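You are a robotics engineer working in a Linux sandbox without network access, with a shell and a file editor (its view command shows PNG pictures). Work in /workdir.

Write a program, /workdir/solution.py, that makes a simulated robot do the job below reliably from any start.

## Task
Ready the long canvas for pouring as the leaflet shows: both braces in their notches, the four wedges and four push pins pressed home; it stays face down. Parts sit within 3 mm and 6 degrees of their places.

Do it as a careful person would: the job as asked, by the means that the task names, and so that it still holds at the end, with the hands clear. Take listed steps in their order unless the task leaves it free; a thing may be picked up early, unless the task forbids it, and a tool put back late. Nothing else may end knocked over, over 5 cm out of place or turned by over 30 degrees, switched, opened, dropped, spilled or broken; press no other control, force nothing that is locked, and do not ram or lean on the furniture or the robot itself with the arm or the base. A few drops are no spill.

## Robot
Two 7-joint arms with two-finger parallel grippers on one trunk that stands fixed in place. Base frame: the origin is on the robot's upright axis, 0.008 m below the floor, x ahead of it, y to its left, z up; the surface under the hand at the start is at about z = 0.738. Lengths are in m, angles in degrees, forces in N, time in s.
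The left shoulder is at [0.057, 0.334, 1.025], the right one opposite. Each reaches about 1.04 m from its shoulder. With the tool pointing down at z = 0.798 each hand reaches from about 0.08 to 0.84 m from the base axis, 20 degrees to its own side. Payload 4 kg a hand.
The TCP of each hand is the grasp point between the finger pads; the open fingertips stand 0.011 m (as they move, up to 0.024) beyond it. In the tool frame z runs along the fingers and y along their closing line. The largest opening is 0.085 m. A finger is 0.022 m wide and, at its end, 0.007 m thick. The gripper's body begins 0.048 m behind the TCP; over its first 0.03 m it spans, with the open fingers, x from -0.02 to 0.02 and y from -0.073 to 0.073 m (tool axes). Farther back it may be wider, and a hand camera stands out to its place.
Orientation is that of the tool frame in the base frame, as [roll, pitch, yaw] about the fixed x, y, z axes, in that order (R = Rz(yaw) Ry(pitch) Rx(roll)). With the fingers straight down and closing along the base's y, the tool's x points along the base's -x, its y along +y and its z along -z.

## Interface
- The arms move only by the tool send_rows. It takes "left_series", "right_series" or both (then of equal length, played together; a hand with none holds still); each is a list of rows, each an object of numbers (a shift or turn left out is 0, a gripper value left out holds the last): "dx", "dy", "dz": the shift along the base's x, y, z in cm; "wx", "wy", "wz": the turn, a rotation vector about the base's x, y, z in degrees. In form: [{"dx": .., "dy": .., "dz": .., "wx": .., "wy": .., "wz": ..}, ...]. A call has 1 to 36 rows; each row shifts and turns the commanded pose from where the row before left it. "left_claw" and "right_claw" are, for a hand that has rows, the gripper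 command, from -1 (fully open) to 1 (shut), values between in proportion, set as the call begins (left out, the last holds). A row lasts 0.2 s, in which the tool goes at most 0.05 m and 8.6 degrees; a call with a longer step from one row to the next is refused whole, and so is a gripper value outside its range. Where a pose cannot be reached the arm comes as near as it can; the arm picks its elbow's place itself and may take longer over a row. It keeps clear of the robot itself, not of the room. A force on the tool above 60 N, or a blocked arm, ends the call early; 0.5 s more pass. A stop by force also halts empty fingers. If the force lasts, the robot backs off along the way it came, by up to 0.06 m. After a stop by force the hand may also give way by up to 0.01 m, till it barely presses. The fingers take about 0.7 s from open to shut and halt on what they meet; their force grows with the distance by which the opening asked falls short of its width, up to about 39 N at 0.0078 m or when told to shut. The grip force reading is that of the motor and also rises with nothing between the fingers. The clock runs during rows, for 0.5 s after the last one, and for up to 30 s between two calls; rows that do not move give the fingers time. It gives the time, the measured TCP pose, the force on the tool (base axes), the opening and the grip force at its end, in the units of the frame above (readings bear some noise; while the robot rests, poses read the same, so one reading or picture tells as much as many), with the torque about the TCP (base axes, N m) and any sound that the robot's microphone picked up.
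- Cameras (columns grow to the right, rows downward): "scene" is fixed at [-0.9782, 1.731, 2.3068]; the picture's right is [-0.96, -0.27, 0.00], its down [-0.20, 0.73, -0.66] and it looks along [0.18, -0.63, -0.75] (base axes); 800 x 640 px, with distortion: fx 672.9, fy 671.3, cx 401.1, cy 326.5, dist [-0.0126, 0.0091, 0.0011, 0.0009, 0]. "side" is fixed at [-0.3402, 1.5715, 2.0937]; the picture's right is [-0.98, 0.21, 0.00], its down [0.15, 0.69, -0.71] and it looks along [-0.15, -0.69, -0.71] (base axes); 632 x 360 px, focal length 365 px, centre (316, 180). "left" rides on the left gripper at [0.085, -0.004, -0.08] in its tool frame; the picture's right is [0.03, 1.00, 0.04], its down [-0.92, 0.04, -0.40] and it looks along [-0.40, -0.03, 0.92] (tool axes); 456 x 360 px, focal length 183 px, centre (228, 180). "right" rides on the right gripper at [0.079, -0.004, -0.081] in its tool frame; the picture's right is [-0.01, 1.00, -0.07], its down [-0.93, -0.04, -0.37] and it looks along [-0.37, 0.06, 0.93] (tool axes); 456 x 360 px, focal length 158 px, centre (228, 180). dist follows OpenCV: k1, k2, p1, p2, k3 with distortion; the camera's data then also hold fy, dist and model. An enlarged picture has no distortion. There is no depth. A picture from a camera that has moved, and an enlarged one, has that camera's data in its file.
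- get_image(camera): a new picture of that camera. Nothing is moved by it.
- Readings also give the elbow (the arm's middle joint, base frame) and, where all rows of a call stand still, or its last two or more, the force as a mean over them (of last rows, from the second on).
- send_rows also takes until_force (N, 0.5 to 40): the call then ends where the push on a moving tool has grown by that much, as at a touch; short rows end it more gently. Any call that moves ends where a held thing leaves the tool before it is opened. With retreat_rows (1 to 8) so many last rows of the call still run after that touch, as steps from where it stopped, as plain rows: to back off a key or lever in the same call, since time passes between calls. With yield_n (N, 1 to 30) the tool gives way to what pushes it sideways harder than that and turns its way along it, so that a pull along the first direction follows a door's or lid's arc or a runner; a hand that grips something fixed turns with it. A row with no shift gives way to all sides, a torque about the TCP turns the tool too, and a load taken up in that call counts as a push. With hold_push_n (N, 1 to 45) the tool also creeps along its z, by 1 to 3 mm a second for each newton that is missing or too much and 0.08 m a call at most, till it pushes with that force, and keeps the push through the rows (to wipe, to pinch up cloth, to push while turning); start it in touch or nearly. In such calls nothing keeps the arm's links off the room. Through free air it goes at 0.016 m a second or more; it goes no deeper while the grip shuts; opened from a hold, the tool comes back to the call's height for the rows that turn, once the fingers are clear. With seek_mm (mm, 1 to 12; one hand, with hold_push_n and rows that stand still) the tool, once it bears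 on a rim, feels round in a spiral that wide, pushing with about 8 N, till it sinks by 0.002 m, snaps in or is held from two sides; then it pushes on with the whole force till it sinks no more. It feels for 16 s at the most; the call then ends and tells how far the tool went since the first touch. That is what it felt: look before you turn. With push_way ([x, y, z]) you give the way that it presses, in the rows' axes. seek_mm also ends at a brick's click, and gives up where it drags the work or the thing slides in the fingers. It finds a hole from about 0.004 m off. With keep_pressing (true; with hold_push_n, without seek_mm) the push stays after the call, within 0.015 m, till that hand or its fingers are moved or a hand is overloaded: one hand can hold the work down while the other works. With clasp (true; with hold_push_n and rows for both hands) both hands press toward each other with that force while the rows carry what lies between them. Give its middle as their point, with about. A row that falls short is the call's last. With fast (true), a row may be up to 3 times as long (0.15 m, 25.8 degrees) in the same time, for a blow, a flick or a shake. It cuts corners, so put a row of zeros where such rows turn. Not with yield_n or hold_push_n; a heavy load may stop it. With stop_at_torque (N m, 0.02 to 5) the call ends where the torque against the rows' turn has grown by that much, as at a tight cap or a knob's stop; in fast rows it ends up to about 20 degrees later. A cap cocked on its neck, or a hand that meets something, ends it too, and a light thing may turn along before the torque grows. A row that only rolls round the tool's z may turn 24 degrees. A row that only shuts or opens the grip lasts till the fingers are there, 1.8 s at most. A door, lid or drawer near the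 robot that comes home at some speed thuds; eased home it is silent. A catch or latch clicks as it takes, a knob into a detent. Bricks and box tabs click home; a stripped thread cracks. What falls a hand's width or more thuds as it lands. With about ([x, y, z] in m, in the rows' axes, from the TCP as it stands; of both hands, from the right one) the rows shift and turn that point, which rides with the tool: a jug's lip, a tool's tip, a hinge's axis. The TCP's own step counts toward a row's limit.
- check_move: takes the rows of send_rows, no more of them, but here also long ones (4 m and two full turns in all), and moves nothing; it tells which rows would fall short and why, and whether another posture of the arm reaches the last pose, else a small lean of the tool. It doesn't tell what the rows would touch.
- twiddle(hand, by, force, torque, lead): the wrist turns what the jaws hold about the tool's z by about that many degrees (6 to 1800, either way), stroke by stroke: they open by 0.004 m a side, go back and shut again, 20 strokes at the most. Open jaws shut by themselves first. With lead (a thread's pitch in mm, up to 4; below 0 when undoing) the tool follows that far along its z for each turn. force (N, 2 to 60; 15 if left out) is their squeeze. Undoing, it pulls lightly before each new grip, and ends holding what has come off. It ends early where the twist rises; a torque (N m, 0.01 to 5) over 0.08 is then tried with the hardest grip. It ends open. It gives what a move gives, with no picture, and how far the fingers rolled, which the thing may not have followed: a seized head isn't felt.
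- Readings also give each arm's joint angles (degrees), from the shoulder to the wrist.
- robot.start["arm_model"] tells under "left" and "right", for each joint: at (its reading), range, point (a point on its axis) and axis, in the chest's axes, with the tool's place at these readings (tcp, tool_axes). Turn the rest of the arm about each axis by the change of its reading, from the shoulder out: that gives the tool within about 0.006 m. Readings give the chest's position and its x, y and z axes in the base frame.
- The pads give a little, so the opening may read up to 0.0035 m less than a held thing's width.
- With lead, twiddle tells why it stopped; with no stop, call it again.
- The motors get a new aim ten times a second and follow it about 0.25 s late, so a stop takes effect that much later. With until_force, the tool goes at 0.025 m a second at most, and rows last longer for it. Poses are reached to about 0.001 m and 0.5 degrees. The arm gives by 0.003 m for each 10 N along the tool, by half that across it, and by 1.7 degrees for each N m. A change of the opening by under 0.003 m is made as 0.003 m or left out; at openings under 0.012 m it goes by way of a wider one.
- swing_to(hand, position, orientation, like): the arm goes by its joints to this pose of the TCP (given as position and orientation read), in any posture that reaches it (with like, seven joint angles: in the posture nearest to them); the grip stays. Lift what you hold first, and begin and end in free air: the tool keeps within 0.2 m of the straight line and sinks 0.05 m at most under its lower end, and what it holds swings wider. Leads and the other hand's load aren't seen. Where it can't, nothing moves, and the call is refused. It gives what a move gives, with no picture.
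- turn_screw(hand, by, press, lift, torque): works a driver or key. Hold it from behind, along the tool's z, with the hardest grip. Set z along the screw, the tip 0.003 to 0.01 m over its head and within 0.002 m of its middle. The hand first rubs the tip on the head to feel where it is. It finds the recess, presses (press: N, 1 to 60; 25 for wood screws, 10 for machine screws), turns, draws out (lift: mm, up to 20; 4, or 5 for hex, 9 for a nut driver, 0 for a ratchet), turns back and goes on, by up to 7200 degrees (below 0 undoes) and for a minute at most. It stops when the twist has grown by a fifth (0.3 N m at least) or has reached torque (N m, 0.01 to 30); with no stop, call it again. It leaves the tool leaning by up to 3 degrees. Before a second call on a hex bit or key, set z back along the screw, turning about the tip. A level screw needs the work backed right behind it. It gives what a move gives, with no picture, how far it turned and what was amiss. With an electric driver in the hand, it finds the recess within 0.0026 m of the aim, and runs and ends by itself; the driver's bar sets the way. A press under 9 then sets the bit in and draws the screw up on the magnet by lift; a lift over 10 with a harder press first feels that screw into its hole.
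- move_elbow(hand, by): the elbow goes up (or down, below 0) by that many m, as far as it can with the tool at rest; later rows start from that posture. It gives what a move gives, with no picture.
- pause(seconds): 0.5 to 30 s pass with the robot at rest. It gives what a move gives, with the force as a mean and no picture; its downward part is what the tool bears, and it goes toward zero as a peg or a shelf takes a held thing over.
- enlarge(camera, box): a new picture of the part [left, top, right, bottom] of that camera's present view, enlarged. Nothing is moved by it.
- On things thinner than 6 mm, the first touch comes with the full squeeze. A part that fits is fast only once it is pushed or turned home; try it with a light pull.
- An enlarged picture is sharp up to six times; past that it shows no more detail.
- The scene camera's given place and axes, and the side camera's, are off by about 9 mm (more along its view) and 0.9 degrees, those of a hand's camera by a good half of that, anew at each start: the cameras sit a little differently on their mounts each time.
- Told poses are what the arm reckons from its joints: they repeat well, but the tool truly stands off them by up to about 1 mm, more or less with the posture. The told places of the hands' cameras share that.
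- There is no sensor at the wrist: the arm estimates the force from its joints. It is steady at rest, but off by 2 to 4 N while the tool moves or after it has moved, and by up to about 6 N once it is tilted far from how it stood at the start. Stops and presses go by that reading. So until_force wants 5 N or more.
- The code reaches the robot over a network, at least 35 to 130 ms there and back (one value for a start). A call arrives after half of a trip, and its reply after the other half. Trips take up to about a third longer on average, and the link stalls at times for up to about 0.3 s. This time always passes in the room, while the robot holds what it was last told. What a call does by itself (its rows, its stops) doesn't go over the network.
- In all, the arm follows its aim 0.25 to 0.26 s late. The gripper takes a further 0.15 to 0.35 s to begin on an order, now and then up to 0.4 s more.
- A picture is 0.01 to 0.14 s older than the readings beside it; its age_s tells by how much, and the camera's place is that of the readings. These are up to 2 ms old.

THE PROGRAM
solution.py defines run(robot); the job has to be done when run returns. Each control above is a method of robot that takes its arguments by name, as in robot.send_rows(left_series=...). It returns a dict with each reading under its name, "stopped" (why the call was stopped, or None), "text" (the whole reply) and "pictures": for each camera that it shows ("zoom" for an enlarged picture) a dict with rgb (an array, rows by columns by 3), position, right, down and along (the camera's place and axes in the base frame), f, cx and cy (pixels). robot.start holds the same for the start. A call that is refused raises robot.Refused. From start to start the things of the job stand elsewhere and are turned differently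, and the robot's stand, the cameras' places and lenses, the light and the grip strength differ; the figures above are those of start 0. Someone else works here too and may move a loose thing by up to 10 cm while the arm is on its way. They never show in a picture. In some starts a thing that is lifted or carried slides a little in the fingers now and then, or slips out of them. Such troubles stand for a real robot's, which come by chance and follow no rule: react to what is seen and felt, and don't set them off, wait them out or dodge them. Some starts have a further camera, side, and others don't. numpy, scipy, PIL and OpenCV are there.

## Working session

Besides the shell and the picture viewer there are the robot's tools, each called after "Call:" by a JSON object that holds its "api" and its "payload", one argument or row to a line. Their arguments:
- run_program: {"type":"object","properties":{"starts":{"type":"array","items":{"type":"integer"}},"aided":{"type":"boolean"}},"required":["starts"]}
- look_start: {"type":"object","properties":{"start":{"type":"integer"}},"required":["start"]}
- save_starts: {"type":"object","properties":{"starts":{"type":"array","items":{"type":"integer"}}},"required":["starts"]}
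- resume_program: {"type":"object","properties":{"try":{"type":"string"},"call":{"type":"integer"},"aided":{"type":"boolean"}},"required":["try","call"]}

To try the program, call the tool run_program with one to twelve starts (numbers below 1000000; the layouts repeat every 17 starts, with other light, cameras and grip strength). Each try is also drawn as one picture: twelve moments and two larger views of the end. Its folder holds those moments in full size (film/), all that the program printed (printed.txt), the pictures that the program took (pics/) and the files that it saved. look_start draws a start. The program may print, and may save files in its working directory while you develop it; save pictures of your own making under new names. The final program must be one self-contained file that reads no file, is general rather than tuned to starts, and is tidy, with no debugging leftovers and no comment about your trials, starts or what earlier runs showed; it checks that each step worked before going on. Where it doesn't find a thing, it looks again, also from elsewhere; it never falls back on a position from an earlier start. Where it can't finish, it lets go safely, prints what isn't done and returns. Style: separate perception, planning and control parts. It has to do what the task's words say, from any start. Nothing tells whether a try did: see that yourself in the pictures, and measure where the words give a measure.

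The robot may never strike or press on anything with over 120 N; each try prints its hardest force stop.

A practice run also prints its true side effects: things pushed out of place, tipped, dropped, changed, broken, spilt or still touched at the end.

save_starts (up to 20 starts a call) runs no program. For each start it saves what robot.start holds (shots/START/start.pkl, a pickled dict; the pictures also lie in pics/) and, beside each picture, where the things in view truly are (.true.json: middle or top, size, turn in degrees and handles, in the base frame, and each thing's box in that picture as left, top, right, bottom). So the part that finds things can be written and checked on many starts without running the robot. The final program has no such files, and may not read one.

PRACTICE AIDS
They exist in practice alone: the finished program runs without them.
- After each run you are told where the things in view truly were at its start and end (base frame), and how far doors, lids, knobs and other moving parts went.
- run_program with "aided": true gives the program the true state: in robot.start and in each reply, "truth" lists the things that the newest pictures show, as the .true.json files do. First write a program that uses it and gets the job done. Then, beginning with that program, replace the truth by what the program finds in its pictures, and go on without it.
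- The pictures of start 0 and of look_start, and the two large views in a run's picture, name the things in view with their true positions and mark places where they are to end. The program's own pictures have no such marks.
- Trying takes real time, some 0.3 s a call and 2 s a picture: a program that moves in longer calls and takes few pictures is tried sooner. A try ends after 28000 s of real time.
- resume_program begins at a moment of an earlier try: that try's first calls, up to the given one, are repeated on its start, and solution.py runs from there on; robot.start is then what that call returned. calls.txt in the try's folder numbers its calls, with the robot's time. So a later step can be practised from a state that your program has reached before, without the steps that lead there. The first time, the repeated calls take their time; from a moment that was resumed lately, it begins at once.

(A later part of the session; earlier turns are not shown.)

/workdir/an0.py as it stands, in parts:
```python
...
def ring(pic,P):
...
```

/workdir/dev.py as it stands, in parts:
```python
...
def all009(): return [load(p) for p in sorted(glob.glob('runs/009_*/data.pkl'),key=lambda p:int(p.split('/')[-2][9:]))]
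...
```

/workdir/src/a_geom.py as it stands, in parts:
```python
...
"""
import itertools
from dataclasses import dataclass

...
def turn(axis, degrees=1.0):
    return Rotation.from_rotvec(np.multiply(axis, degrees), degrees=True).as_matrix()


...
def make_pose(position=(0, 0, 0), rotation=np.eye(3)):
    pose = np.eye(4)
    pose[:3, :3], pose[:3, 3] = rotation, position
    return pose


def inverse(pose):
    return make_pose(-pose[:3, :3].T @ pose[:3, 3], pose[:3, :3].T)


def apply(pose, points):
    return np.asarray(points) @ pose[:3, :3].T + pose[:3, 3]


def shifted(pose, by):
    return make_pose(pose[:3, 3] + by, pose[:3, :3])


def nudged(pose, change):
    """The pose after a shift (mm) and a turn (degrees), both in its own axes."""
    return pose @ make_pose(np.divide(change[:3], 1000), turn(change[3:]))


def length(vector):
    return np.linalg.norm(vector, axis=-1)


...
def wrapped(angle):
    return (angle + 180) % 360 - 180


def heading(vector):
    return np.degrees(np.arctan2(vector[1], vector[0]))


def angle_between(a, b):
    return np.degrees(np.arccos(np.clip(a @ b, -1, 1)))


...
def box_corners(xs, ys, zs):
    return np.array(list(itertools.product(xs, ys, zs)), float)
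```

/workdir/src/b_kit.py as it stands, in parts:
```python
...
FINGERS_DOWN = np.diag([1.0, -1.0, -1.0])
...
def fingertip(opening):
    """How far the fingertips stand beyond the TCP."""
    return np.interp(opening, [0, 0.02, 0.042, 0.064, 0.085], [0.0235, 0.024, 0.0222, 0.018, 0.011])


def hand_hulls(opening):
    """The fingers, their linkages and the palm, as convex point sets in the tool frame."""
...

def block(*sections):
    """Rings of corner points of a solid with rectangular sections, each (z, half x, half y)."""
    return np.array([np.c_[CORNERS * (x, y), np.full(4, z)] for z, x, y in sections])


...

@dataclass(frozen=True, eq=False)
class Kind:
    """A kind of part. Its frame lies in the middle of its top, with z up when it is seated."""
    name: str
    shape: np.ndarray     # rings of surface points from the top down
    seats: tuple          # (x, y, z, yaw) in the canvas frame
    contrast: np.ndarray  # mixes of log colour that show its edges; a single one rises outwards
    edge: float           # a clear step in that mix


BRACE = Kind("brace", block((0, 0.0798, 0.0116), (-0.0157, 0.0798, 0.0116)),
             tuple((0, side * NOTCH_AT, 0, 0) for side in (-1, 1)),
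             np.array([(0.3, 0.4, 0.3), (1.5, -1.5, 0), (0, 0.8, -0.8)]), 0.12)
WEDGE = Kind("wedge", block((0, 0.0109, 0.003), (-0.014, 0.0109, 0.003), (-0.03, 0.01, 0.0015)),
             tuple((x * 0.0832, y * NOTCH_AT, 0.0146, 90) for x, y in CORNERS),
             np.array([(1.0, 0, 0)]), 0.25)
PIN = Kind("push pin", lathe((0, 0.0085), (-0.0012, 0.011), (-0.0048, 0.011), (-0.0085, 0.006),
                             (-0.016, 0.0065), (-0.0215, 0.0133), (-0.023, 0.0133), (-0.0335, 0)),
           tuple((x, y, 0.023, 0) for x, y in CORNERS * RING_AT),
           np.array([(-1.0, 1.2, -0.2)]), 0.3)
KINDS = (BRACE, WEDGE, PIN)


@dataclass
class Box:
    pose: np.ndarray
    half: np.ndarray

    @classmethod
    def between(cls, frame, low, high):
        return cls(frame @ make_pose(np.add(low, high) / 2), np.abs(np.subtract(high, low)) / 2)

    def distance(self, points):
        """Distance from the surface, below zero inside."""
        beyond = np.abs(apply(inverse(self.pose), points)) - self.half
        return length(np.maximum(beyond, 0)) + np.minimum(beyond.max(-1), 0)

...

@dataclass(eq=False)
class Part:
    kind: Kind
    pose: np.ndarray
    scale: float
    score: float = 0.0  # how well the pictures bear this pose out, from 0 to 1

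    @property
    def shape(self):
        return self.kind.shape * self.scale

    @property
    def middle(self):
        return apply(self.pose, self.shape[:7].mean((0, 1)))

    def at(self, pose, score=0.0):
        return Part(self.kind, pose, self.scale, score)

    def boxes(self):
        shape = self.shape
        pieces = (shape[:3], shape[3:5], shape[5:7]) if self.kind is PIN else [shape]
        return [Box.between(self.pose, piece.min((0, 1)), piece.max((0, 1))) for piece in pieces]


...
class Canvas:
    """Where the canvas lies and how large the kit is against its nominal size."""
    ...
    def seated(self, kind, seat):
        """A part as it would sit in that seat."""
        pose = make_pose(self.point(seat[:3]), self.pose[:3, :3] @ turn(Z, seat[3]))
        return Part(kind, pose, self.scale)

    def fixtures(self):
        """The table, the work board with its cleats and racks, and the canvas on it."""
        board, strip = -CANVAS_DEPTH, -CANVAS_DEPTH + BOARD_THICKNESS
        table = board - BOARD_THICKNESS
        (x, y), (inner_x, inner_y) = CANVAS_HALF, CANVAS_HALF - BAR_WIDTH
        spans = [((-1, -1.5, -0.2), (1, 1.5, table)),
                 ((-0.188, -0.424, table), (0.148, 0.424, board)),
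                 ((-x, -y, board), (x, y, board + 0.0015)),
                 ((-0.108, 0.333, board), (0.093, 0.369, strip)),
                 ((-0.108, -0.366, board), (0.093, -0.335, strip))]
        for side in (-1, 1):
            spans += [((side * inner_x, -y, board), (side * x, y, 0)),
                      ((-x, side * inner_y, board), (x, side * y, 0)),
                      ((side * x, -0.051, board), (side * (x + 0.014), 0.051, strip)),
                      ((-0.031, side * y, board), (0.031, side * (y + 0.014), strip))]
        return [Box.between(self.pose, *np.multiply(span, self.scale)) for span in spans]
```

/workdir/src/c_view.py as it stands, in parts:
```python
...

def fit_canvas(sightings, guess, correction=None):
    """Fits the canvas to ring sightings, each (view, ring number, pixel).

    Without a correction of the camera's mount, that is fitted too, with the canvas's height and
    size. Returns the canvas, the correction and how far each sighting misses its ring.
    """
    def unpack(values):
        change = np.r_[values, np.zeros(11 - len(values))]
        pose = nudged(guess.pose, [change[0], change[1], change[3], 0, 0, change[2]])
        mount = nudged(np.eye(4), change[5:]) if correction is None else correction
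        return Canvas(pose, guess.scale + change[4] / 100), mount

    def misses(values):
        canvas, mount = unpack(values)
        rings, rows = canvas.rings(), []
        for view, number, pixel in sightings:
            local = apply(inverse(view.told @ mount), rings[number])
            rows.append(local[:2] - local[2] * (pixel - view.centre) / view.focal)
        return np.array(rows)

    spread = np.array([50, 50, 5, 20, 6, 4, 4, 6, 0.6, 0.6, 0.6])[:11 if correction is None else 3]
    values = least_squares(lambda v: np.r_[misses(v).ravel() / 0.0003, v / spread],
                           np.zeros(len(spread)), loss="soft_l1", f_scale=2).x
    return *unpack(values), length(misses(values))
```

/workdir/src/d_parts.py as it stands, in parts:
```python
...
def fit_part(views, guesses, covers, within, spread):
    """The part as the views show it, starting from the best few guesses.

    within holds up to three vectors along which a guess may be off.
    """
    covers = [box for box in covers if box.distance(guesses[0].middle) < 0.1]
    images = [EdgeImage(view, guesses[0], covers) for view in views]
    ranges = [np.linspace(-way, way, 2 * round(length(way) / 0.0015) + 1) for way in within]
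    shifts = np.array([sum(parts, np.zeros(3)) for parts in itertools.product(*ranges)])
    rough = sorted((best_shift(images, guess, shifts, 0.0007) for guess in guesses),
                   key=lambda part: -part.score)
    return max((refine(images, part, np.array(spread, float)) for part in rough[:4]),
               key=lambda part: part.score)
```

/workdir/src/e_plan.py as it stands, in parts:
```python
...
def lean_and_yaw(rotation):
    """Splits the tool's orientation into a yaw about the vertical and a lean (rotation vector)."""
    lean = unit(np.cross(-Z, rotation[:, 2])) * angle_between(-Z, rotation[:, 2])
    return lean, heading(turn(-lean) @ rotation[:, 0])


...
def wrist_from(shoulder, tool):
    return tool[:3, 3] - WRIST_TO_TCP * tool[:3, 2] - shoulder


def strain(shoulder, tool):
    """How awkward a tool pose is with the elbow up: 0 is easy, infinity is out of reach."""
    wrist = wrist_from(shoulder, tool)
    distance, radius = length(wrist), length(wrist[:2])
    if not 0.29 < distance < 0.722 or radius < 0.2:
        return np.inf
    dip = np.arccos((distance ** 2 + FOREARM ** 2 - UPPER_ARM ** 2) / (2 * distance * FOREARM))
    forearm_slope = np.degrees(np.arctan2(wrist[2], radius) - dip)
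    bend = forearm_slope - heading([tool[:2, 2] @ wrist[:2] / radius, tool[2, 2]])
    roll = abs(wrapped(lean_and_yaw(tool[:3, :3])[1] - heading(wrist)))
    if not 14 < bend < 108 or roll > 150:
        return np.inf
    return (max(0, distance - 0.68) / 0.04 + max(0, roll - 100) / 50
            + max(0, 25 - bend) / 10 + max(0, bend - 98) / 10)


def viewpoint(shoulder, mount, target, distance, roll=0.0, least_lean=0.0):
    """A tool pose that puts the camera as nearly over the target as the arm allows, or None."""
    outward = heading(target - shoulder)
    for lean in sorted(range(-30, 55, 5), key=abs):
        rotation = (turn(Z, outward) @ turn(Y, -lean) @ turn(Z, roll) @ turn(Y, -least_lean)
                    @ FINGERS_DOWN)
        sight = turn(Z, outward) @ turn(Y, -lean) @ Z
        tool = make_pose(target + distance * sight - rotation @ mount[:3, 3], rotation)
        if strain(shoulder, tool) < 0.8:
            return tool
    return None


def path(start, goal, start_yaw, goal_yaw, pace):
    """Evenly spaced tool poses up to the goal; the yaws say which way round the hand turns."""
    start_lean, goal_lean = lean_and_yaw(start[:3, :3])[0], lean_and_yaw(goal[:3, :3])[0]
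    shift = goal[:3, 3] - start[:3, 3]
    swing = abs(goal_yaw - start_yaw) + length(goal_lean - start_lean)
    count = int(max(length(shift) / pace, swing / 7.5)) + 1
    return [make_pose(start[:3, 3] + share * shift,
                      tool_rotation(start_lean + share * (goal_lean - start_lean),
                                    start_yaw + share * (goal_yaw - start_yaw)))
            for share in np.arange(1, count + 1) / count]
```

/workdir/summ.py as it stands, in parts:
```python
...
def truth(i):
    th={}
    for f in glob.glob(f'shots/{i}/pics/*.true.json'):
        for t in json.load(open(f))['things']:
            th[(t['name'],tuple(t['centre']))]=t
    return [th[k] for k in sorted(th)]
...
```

View /workdir/v/a.png

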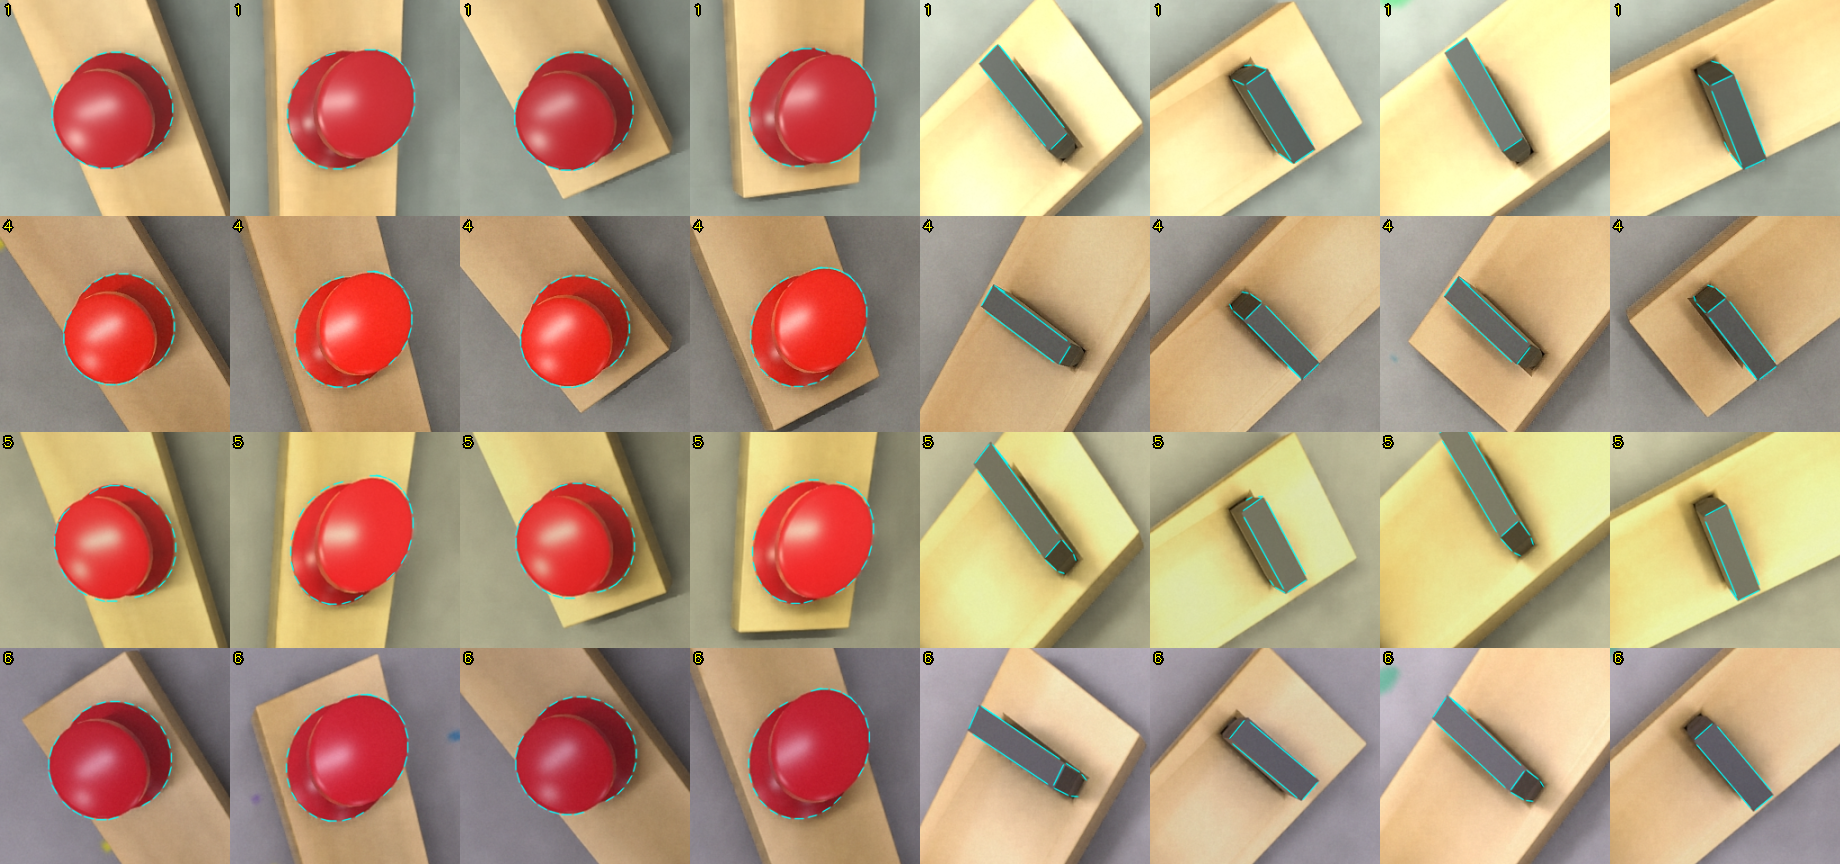

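```bash
cd /workdir && python3 - <<'EOF'
import re
def sub(path,a,b,n=1):
    s=open(path).read(); assert s.count(a)>=1,(path,a); open(path,'w').write(s.replace(a,b,n))
sub('src/a_geom.py','import itertools\n','import functools\nimport itertools\n')
# ---- kit
sub('src/b_kit.py','''def block(*sections):''','''@functools.cache
def hand_points(opening):
    """Points all over the hand, its camera and the wrist, in the tool frame."""
    hulls = hand_hulls(opening) + [box_corners(xs, (-y, y), zs) for xs, y, zs in (
        ((0.064, 0.1), 0.02, (-0.12, -0.08)), ((-0.055, -0.032), 0.016, (-0.121, -0.085)),
        ((-0.037, 0.037), 0.037, (-0.14, -0.103)), ((-0.045, 0.078), 0.045, (-0.17, -0.137)),
        ((-0.05, 0.05), 0.05, (-0.36, -0.17)))]
    shares = np.linspace(0, 1, 5)[:, None, None, None]
    points = [(hull * shares + hull[:, None] * (1 - shares)).reshape(-1, 3) for hull in hulls]
    return np.unique(np.concatenate(points).round(5), axis=0)


def block(*sections):''')
sub('src/b_kit.py','''@dataclass(eq=False)
class Part:''','''def clearance(points, boxes, enough=0.03):
    """The least distance between the points and the boxes, as far as it is below enough."""
    low, high = points.min(0), points.max(0)
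    near = [box for box in boxes
            if np.all(np.abs(box.pose[:3, 3] - (low + high) / 2)
                      < (high - low) / 2 + np.abs(box.pose[:3, :3]) @ box.half + enough)]
    return min([enough] + [box.distance(points).min() for box in near])


@dataclass(eq=False)
class Part:''')
sub('src/b_kit.py','''    def at(self, pose, score=0.0):''','''    @property
    def points(self):
        rings = self.shape[:, ::4] if self.kind is PIN else np.linspace(
            self.shape, np.roll(self.shape, 1, axis=1), 12, endpoint=False)
        return apply(self.pose, rings.reshape(-1, 3))

    def at(self, pose, score=0.0):''')
sub('src/b_kit.py','''        return [Box.between(self.pose, *np.multiply(span, self.scale)) for span in spans]
''','''        return [Box.between(self.pose, *np.multiply(span, self.scale)) for span in spans]

    def leaflet_zone(self):
        """The room behind the board in which the leaflet leans back."""
        slope = self.pose @ make_pose((0.15, 0.02, -0.045), turn(Y, 32))
        return Box.between(slope, (0, -0.245, -0.05), (0.15, 0.245, 0.33))
''')
# ---- canvas fit with explicit doubt
s=open('src/c_view.py').read()
s=s[:s.index('def fit_canvas')]+'''def fit_canvas(sightings, guess, correction, doubt):
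    """Fits the canvas and the camera's mount to ring sightings, each (view, ring number, pixel).

    doubt tells how far the following may be off, and what it leaves out stays as it is: the canvas's
    x, y (mm), yaw, height (mm) and size (percent), then the mount's shift (mm) and turn.
    Returns the canvas, the mount's correction and how far each sighting misses its ring.
    """
    def unpack(values):
        change = np.r_[values, np.zeros(11 - len(values))]
        pose = nudged(guess.pose, [change[0], change[1], change[3], 0, 0, change[2]])
        return Canvas(pose, guess.scale + change[4] / 100), nudged(correction, change[5:])

    def misses(values):
        canvas, mount = unpack(values)
        rings, rows = canvas.rings(), []
        for view, number, pixel in sightings:
            local = apply(inverse(view.told @ mount), rings[number])
            rows.append(local[:2] - local[2] * (pixel - view.centre) / view.focal)
        return np.reshape(rows, (-1, 2))

    values = least_squares(lambda v: np.r_[misses(v).ravel() / 0.0003, v / doubt],
                           np.zeros(len(doubt)), loss="soft_l1", f_scale=2).x
    return *unpack(values), length(misses(values))


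'''
open('src/c_view.py','w').write(s)
open('src/d_parts.py','a').write('''def resting_rotations(rough, canvas):
    """The ways in which a roughly spotted part may stand or lie."""
    if rough.kind is BRACE:
        slopes = [0 * Z] + [side * 11 * canvas.pose[:3, axis] for axis in (0, 1) for side in (-1, 1)]
        return [turn(slope) @ rough.pose[:3, :3] @ turn(Z, yaw) for slope in slopes for yaw in (-3, 0, 3)]
    if rough.kind is WEDGE:
        standing, lying = [turn(Z, yaw) for yaw in range(0, 180, 15)], 92
    else:
        standing, lying = [np.eye(3), turn(X, 180)], 96
    return [canvas.pose[:3, :3] @ rotation
            for rotation in standing + [turn(Z, yaw) @ turn(X, lying) for yaw in range(0, 360, 15)]]


def measure_loose(views, rough, canvas, solids):
    """The exact pose of a roughly spotted part, or None if the views don't bear it out."""
    offset = rough.at(np.eye(4)).middle
    guesses = [rough.at(make_pose(rough.middle - rotation @ offset, rotation))
               for rotation in resting_rotations(rough, canvas)]
    part = fit_part(views, guesses, solids, (rough.pose[:3, :3] * (0.012, 0.012, 0.024)).T, (3, 3, 3, 2, 3, 8))
    sunk, afloat = clearance(part.middle[None], solids) < -0.003, clearance(part.points, solids) > 0.005
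    return part if part.score > 0.55 and not sunk and not afloat else None


def measure_again(view, part, solids):
    """The part where one more view shows it, or None if it is no longer about there."""
    seen = fit_part([view], [part], solids, (0.003 * X, 0.003 * Y), (2, 2, 0.5, 0.5, 0.5, 2))
    return seen if seen.score > 0.55 else None


def measure_held(view, part):
    """A held part as the hand's own camera shows it; it can slide and turn between the pads."""
    across = np.abs(view.tool[:3, 1] @ part.pose[:3, :3])
    doubt = np.r_[2 - 1.3 * across, 1 + 2 * across]
    slide = 0.02 * part.pose[:3, 0] if part.kind is BRACE else 0.003 * view.tool[:3, 0]
    return fit_part([view], [part], [], (slide, 0.0045 * view.tool[:3, 2]), doubt)


''')
sub('src/d_parts.py','''    ranges = [np.linspace(-way, way, 2 * round(length(way) / 0.0015) + 1) for way in within]
    shifts = np.array([sum(parts, np.zeros(3)) for parts in itertools.product(*ranges)])
''','''    shifts = np.zeros((1, 3))
    for way in within:
        steps = round(length(way * (1, 1, 0.5)) / 0.0015)
        shifts = (shifts[:, None] + np.linspace(-way, way, 2 * steps + 1)).reshape(-1, 3)
''')
# ---- planning
s=open('src/e_plan.py').read()
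a=s.index('def viewpoint'); b=s.index('def path')
s=s[:a]+'''def viewpoints(arm, target, distance, obstacles, swings=(0 * Z,), rolls=(0, 60, -60), pitch=6):
    """Tool poses, one a swing, that put the camera as nearly over the target as the arm allows."""
    outward = turn(Z, heading(target - arm.shoulder))
    for lean, roll in sorted(itertools.product(range(-30, 55, 5), rolls),
                             key=lambda choice: abs(choice[0]) + abs(choice[1]) / 10):
        upright = turn(Z, roll) @ turn(Y, -pitch) @ FINGERS_DOWN
        hand = make_pose(distance * Z - upright @ arm.mount[:3, 3], upright)
        tools = [make_pose(target, turn(swing) @ outward @ turn(Y, -lean)) @ hand for swing in swings]
        if all(strain(arm.shoulder, tool) < 0.8 and clearance(apply(tool, hand_points(0)), obstacles) > 0.015
               for tool in tools):
            return tools
    return []


'''+s[b:]+'''def route(shoulder, start, goal, points, canvas):
    """Waypoints up to the goal on which the points (tool frame) keep clear of the leaflet."""
    def drawn_back(pose):
        return shifted(pose, -canvas.pose[:3, 0] * max(0, canvas.local(pose[:3, 3])[0] + 0.03))

    def room(stops):
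        poses = [pose for a, b in zip([start] + stops, stops)
                 for pose in path(a, b, natural_yaw(shoulder, a), natural_yaw(shoulder, b), 0.04)]
        return min(clearance(apply(pose, points), [canvas.leaflet_zone()], 0.015) for pose in poses)

    detours = ([], [drawn_back(start)], [drawn_back(goal)], [drawn_back(start), drawn_back(goal)])
    return max((stops + [goal] for stops in detours if all(strain(shoulder, stop) < 3 for stop in stops)),
               key=room)


# ---- grips and transfers -------------------------------------------------------------------------


@dataclass(frozen=True, eq=False)
class Grip:
    """A way to hold a part."""
    pose: np.ndarray  # of the tool, in the part's frame
    width: float      # of the part between the pads
    opening: float    # with which the fingers come and go
    cost: float


@functools.cache
def grips(kind, scale):
    """The grips on a kind of part, the best first."""
    def grip(yaw, lean, offset, depth, width, room, cost):
        rotation = turn(Z, yaw) @ turn(Y, -lean) @ FINGERS_DOWN
        tips = turn(Z, yaw) @ (offset, 0, -depth * scale)
        pose = make_pose(tips - fingertip(width) * rotation[:, 2], rotation)
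        return Grip(pose, width * scale, width * scale + 2 * room, cost + (lean / 15) ** 2 / 2)

    found = []
    for lean in range(-30, 31, 10):
        corner = 0.011 * np.sin(np.radians(abs(lean)))
        if kind is BRACE:
            found += [grip(0, lean, offset, depth - corner, 0.0235, room, abs(offset) / 0.03 + shallow + tight)
                      for offset in np.arange(-3, 4) * 0.015
                      for depth, shallow in ((0.0125, 0), (0.008, 1.5))
                      for room, tight in ((0.009, 0), (0.0035, 0.8))]
        elif kind is WEDGE:
            found += [grip(0, lean, 0, 0.0105 - corner / 2, 0.0061, 0.007, 0),
                      grip(90, lean, 0, 0.0105 - corner, 0.0217, 0.006, 2)]
        else:
            found += [grip(0, lean, 0, 0.0105, 0.0221, 0.007, 0)]
    return sorted(found, key=lambda grip: grip.cost)


def twins(part):
    """The poses that leave the part looking the same."""
    return [part.pose @ make_pose(rotation=turn(Z, yaw))
            for yaw in range(0, 360, 30 if part.kind is PIN else 180)]


def best_hold(shoulder, part, grip, obstacles):
    """The cost and the tool pose of the easiest way to have that grip on the part."""
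    holds = []
    for tool in (pose @ grip.pose for pose in twins(part)):
        roll = abs(wrapped(natural_yaw(shoulder, tool) - heading(wrist_from(shoulder, tool))))
        holds.append((max(strain(shoulder, tool), strain(shoulder, shifted(tool, 0.07 * Z))) + roll / 300, tool))
    best = np.inf, None
    for cost, tool in sorted(holds, key=lambda hold: hold[0]):
        if cost < best[0]:
            room = clearance(apply(tool, hand_points(grip.opening)), obstacles, 0.003)
            cost += (0.003 - room) / 0.001
            if room > 0.0005 and cost < best[0]:
                best = cost, tool
    return best


@dataclass
class Transfer:
    """One arm takes a part, with the tool at a pose, and brings it to its goal."""
    cost: float
    arm: object
    part: Part
    grip: Grip
    take: np.ndarray
    goal: Part


def plan_transfer(arms, part, goal, obstacles):
    """The easiest transfer, or None. Of the arms, the first is preferred."""
    best = None
    for grip, (rank, arm) in itertools.product(grips(part.kind, part.scale), enumerate(arms)):
        limit, cost = best.cost if best else 9, grip.cost + 1.5 * rank
        if cost < limit:
            taking, take = best_hold(arm.shoulder, part, grip, obstacles)
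            if cost + taking < limit:
                putting, put = best_hold(arm.shoulder, goal, grip, obstacles)
                if cost + taking + putting < limit:
                    best = Transfer(cost + taking + putting, arm, part, grip, take,
                                    goal.at(put @ inverse(grip.pose)))
    return best


def plan_next(arms, scene, kind):
    """Shares the loose parts out among the open seats; returns the easiest seat and its transfer."""
    parts, seats = scene.loose_of(kind), scene.open_seats(kind)
    transfers = {(part, seat): plan_transfer(arms, part, scene.canvas.seated(kind, seat), scene.obstacles(part))
                 for part in parts for seat in seats}
    costs = {pair: transfer.cost if transfer else 20 for pair, transfer in transfers.items()}
    pairs = min((list(zip(parts, order)) for order in itertools.permutations(seats)),
                key=lambda pairs: sum(map(costs.get, pairs)))
    part, seat = min(pairs, key=costs.get)
    return seat, transfers[part, seat]


'''
s=s.replace('''def strain(shoulder, tool):''','''def natural_yaw(shoulder, tool):
    """The tool's yaw, counted so that the last joint is less than half a turn from its middle."""
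    neutral = heading(wrist_from(shoulder, tool))
    return neutral + wrapped(lean_and_yaw(tool[:3, :3])[1] - neutral)


def strain(shoulder, tool):''')
s=s.replace("roll = abs(wrapped(lean_and_yaw(tool[:3, :3])[1] - heading(wrist)))","roll = abs(natural_yaw(shoulder, tool) - heading(wrist))")
s=s.replace("roll = abs(wrapped(natural_yaw(shoulder, tool) - heading(wrist_from(shoulder, tool))))","roll = abs(natural_yaw(shoulder, tool) - heading(wrist_from(shoulder, tool)))")
open('src/e_plan.py','w').write(s)
open('src/b_kit.py','a').write('''@dataclass
class Scene:
    """What is known of the work: the canvas, the loose parts and the seats that are filled."""
    canvas: Canvas
    loose: list
    filled: list  # (kind, seat)

    def loose_of(self, kind):
        return [part for part in self.loose if part.kind is kind]

    def open_seats(self, kind):
        return [seat for seat in kind.seats if (kind, seat) not in self.filled]

    def missing(self, kind):
        return len(self.open_seats(kind)) - len(self.loose_of(kind))

    def parts(self, without=None):
        return ([part for part in self.loose if part is not without]
                + [self.canvas.seated(kind, seat) for kind, seat in self.filled])

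    def solids(self, without=None):
        return self.canvas.fixtures() + [box for part in self.parts(without) for box in part.boxes()]

    def obstacles(self, without=None):
        return self.solids(without) + [self.canvas.leaflet_zone()]


''')
EOF
cat > t5.py <<'EOF'
from dev import *
from summ import truth
from types import SimpleNamespace as NS
arms=[NS(side='R',shoulder=np.array([.06,-.33,1.025])),NS(side='L',shoulder=np.array([.06,.33,1.025]))]
def scene_from_truth(T):
    c=[t for t in T if 'blank' in t['name']][0]; sc=c['size'][0]/.4
    cv=Canvas(make_pose(c['centre'][:2]+[c['foot_top_z'][1]],turn(Z,(c['yaw']+90+90)%180-90)),sc)
    S=Scene(cv,[],[])
    for t in T:
        top=t['centre'][:2]+[t['foot_top_z'][1]]
        if 'wedge' in t['name']: S.loose.append(Part(WEDGE,make_pose(top,turn(Z,t['yaw'])),sc))
        if 'push pin' in t['name']: S.loose.append(Part(PIN,make_pose(top,cv.pose[:3,:3]),sc))
        if 'brace' in t['name']:
            C=[]
            for ax in (0,1):
                for sg in (-1,1):
                    R=turn(cv.pose[:3,ax],sg*t['tilt'])@turn(Z,t['yaw']+90)
                    C.append(Part(BRACE,make_pose(t['centre']+R@Z*.0078,R),sc))
            S.loose.append(max(C,key=lambda p:clearance(p.points,cv.fixtures())))
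    return S
if __name__=='__main__':
  TT={int(D['name'])%17:D['truth'] for D in all009()}
  for i in range(17):
    S=scene_from_truth(TT.get(i) or truth(i)); out=[]; t0=time.time()
    for kind in KINDS:
        while S.loose_of(kind):
            seat,tr=plan_next(arms,S,kind)
            if tr is None: out.append('NONE'); S.loose.remove(S.loose_of(kind)[0])
            else:
                g=tr.grip; out.append('%s%.1f/%d%s'%(tr.arm.side,tr.cost,round(angle_between(-Z,g.pose[:3,2])),'e' if kind is WEDGE and g.width>.01 else '')); S.loose.remove(tr.part)
            S.filled.append((kind,seat))
        out.append('|')
    print(i,*out,'%.0fs'%(time.time()-t0))
EOF
python3 t5.py
```

```text
0 R0.5/10 R2.5/0 | R0.4/0 R0.4/0 R0.5/0 R0.9/10 | R0.0/0 R0.0/0 R0.1/0 R0.1/0 | 1s
1 R0.3/0 R0.4/0 | R0.6/10 R0.7/0 R1.3/10 L1.9/0 | R0.1/0 R0.1/0 R0.1/0 R0.3/10 | 1s
2 R0.4/10 R0.7/10 | R0.4/0 R0.4/0 R0.4/0 R0.9/10 | R0.0/0 R0.0/0 R0.0/0 R0.0/0 | 0s
3 R0.1/0 R0.3/10 | R0.9/10 R1.4/10 L1.9/0 L1.9/0 | R0.1/0 R0.1/0 R0.1/0 R0.3/10 | 1s
4 R0.3/0 R2.0/10 | R0.4/0 R0.4/0 R0.4/0 R0.9/0 | R0.0/0 R0.0/0 R0.0/0 R0.1/0 | 0s
5 R0.4/10 L2.6/20 | R0.7/0 R0.9/10 R1.5/10 L1.9/0 | R0.1/0 R0.1/0 R0.1/0 R0.3/0 | 1s
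6 R0.2/0 R0.9/0 | R0.4/0 R0.4/0 R0.7/10 R1.7/10 | R0.0/0 R0.0/0 R0.0/0 R0.1/0 | 0s
7 R0.2/0 R0.4/10 | R0.4/0 R0.4/0 R0.4/0 R1.0/0 | R0.0/0 R0.0/0 R0.0/0 R0.1/0 | 0s
8 R0.1/0 R0.2/0 | R0.4/0 R0.4/0 R0.4/0 R0.5/0 | R0.0/0 R0.0/0 R0.0/0 R0.1/0 | 0s
9 R0.1/0 R1.5/10 | R0.4/0 R1.0/10 R1.5/10 L1.9/0 | R0.1/0 R0.1/0 R0.1/0 R0.1/0 | 1s
10 R0.2/0 R0.9/0 | R0.5/0 R0.7/0 R1.1/10 L2.3/10 | R0.1/0 R0.1/0 R0.3/10 R0.9/20 | 1s
11 R0.3/0 R1.8/10 | R0.5/0 R0.5/0 R1.3/10 L1.8/0 | R0.0/0 R0.0/0 R0.0/0 R0.3/10 | 1s
12 R0.2/0 NONE | R0.3/0 R0.4/0 R0.4/0 R0.4/0 | R0.0/0 R0.0/0 R0.0/0 R0.1/0 | 1s
13 R0.2/0 R0.3/0 | R0.4/0 R0.4/0 R0.5/0 R0.6/0 | R0.0/0 R0.0/0 R0.1/0 R0.1/0 | 0s
14 R0.4/10 NONE | R0.3/0 R0.4/0 R0.4/0 R0.4/0 | R0.0/0 R0.0/0 R0.0/0 R0.1/0 | 1s
15 R0.2/0 R2.1/10 | R0.8/10 L1.8/0 R1.9/10 L2.1/0 | R0.0/0 R0.0/0 R0.2/0 R0.8/10 | 1s
16 R0.1/0 R0.3/0 | R0.4/0 R0.4/0 R0.4/0 R0.5/0 | R0.0/0 R0.0/0 R0.0/0 R0.1/0 | 0s
```

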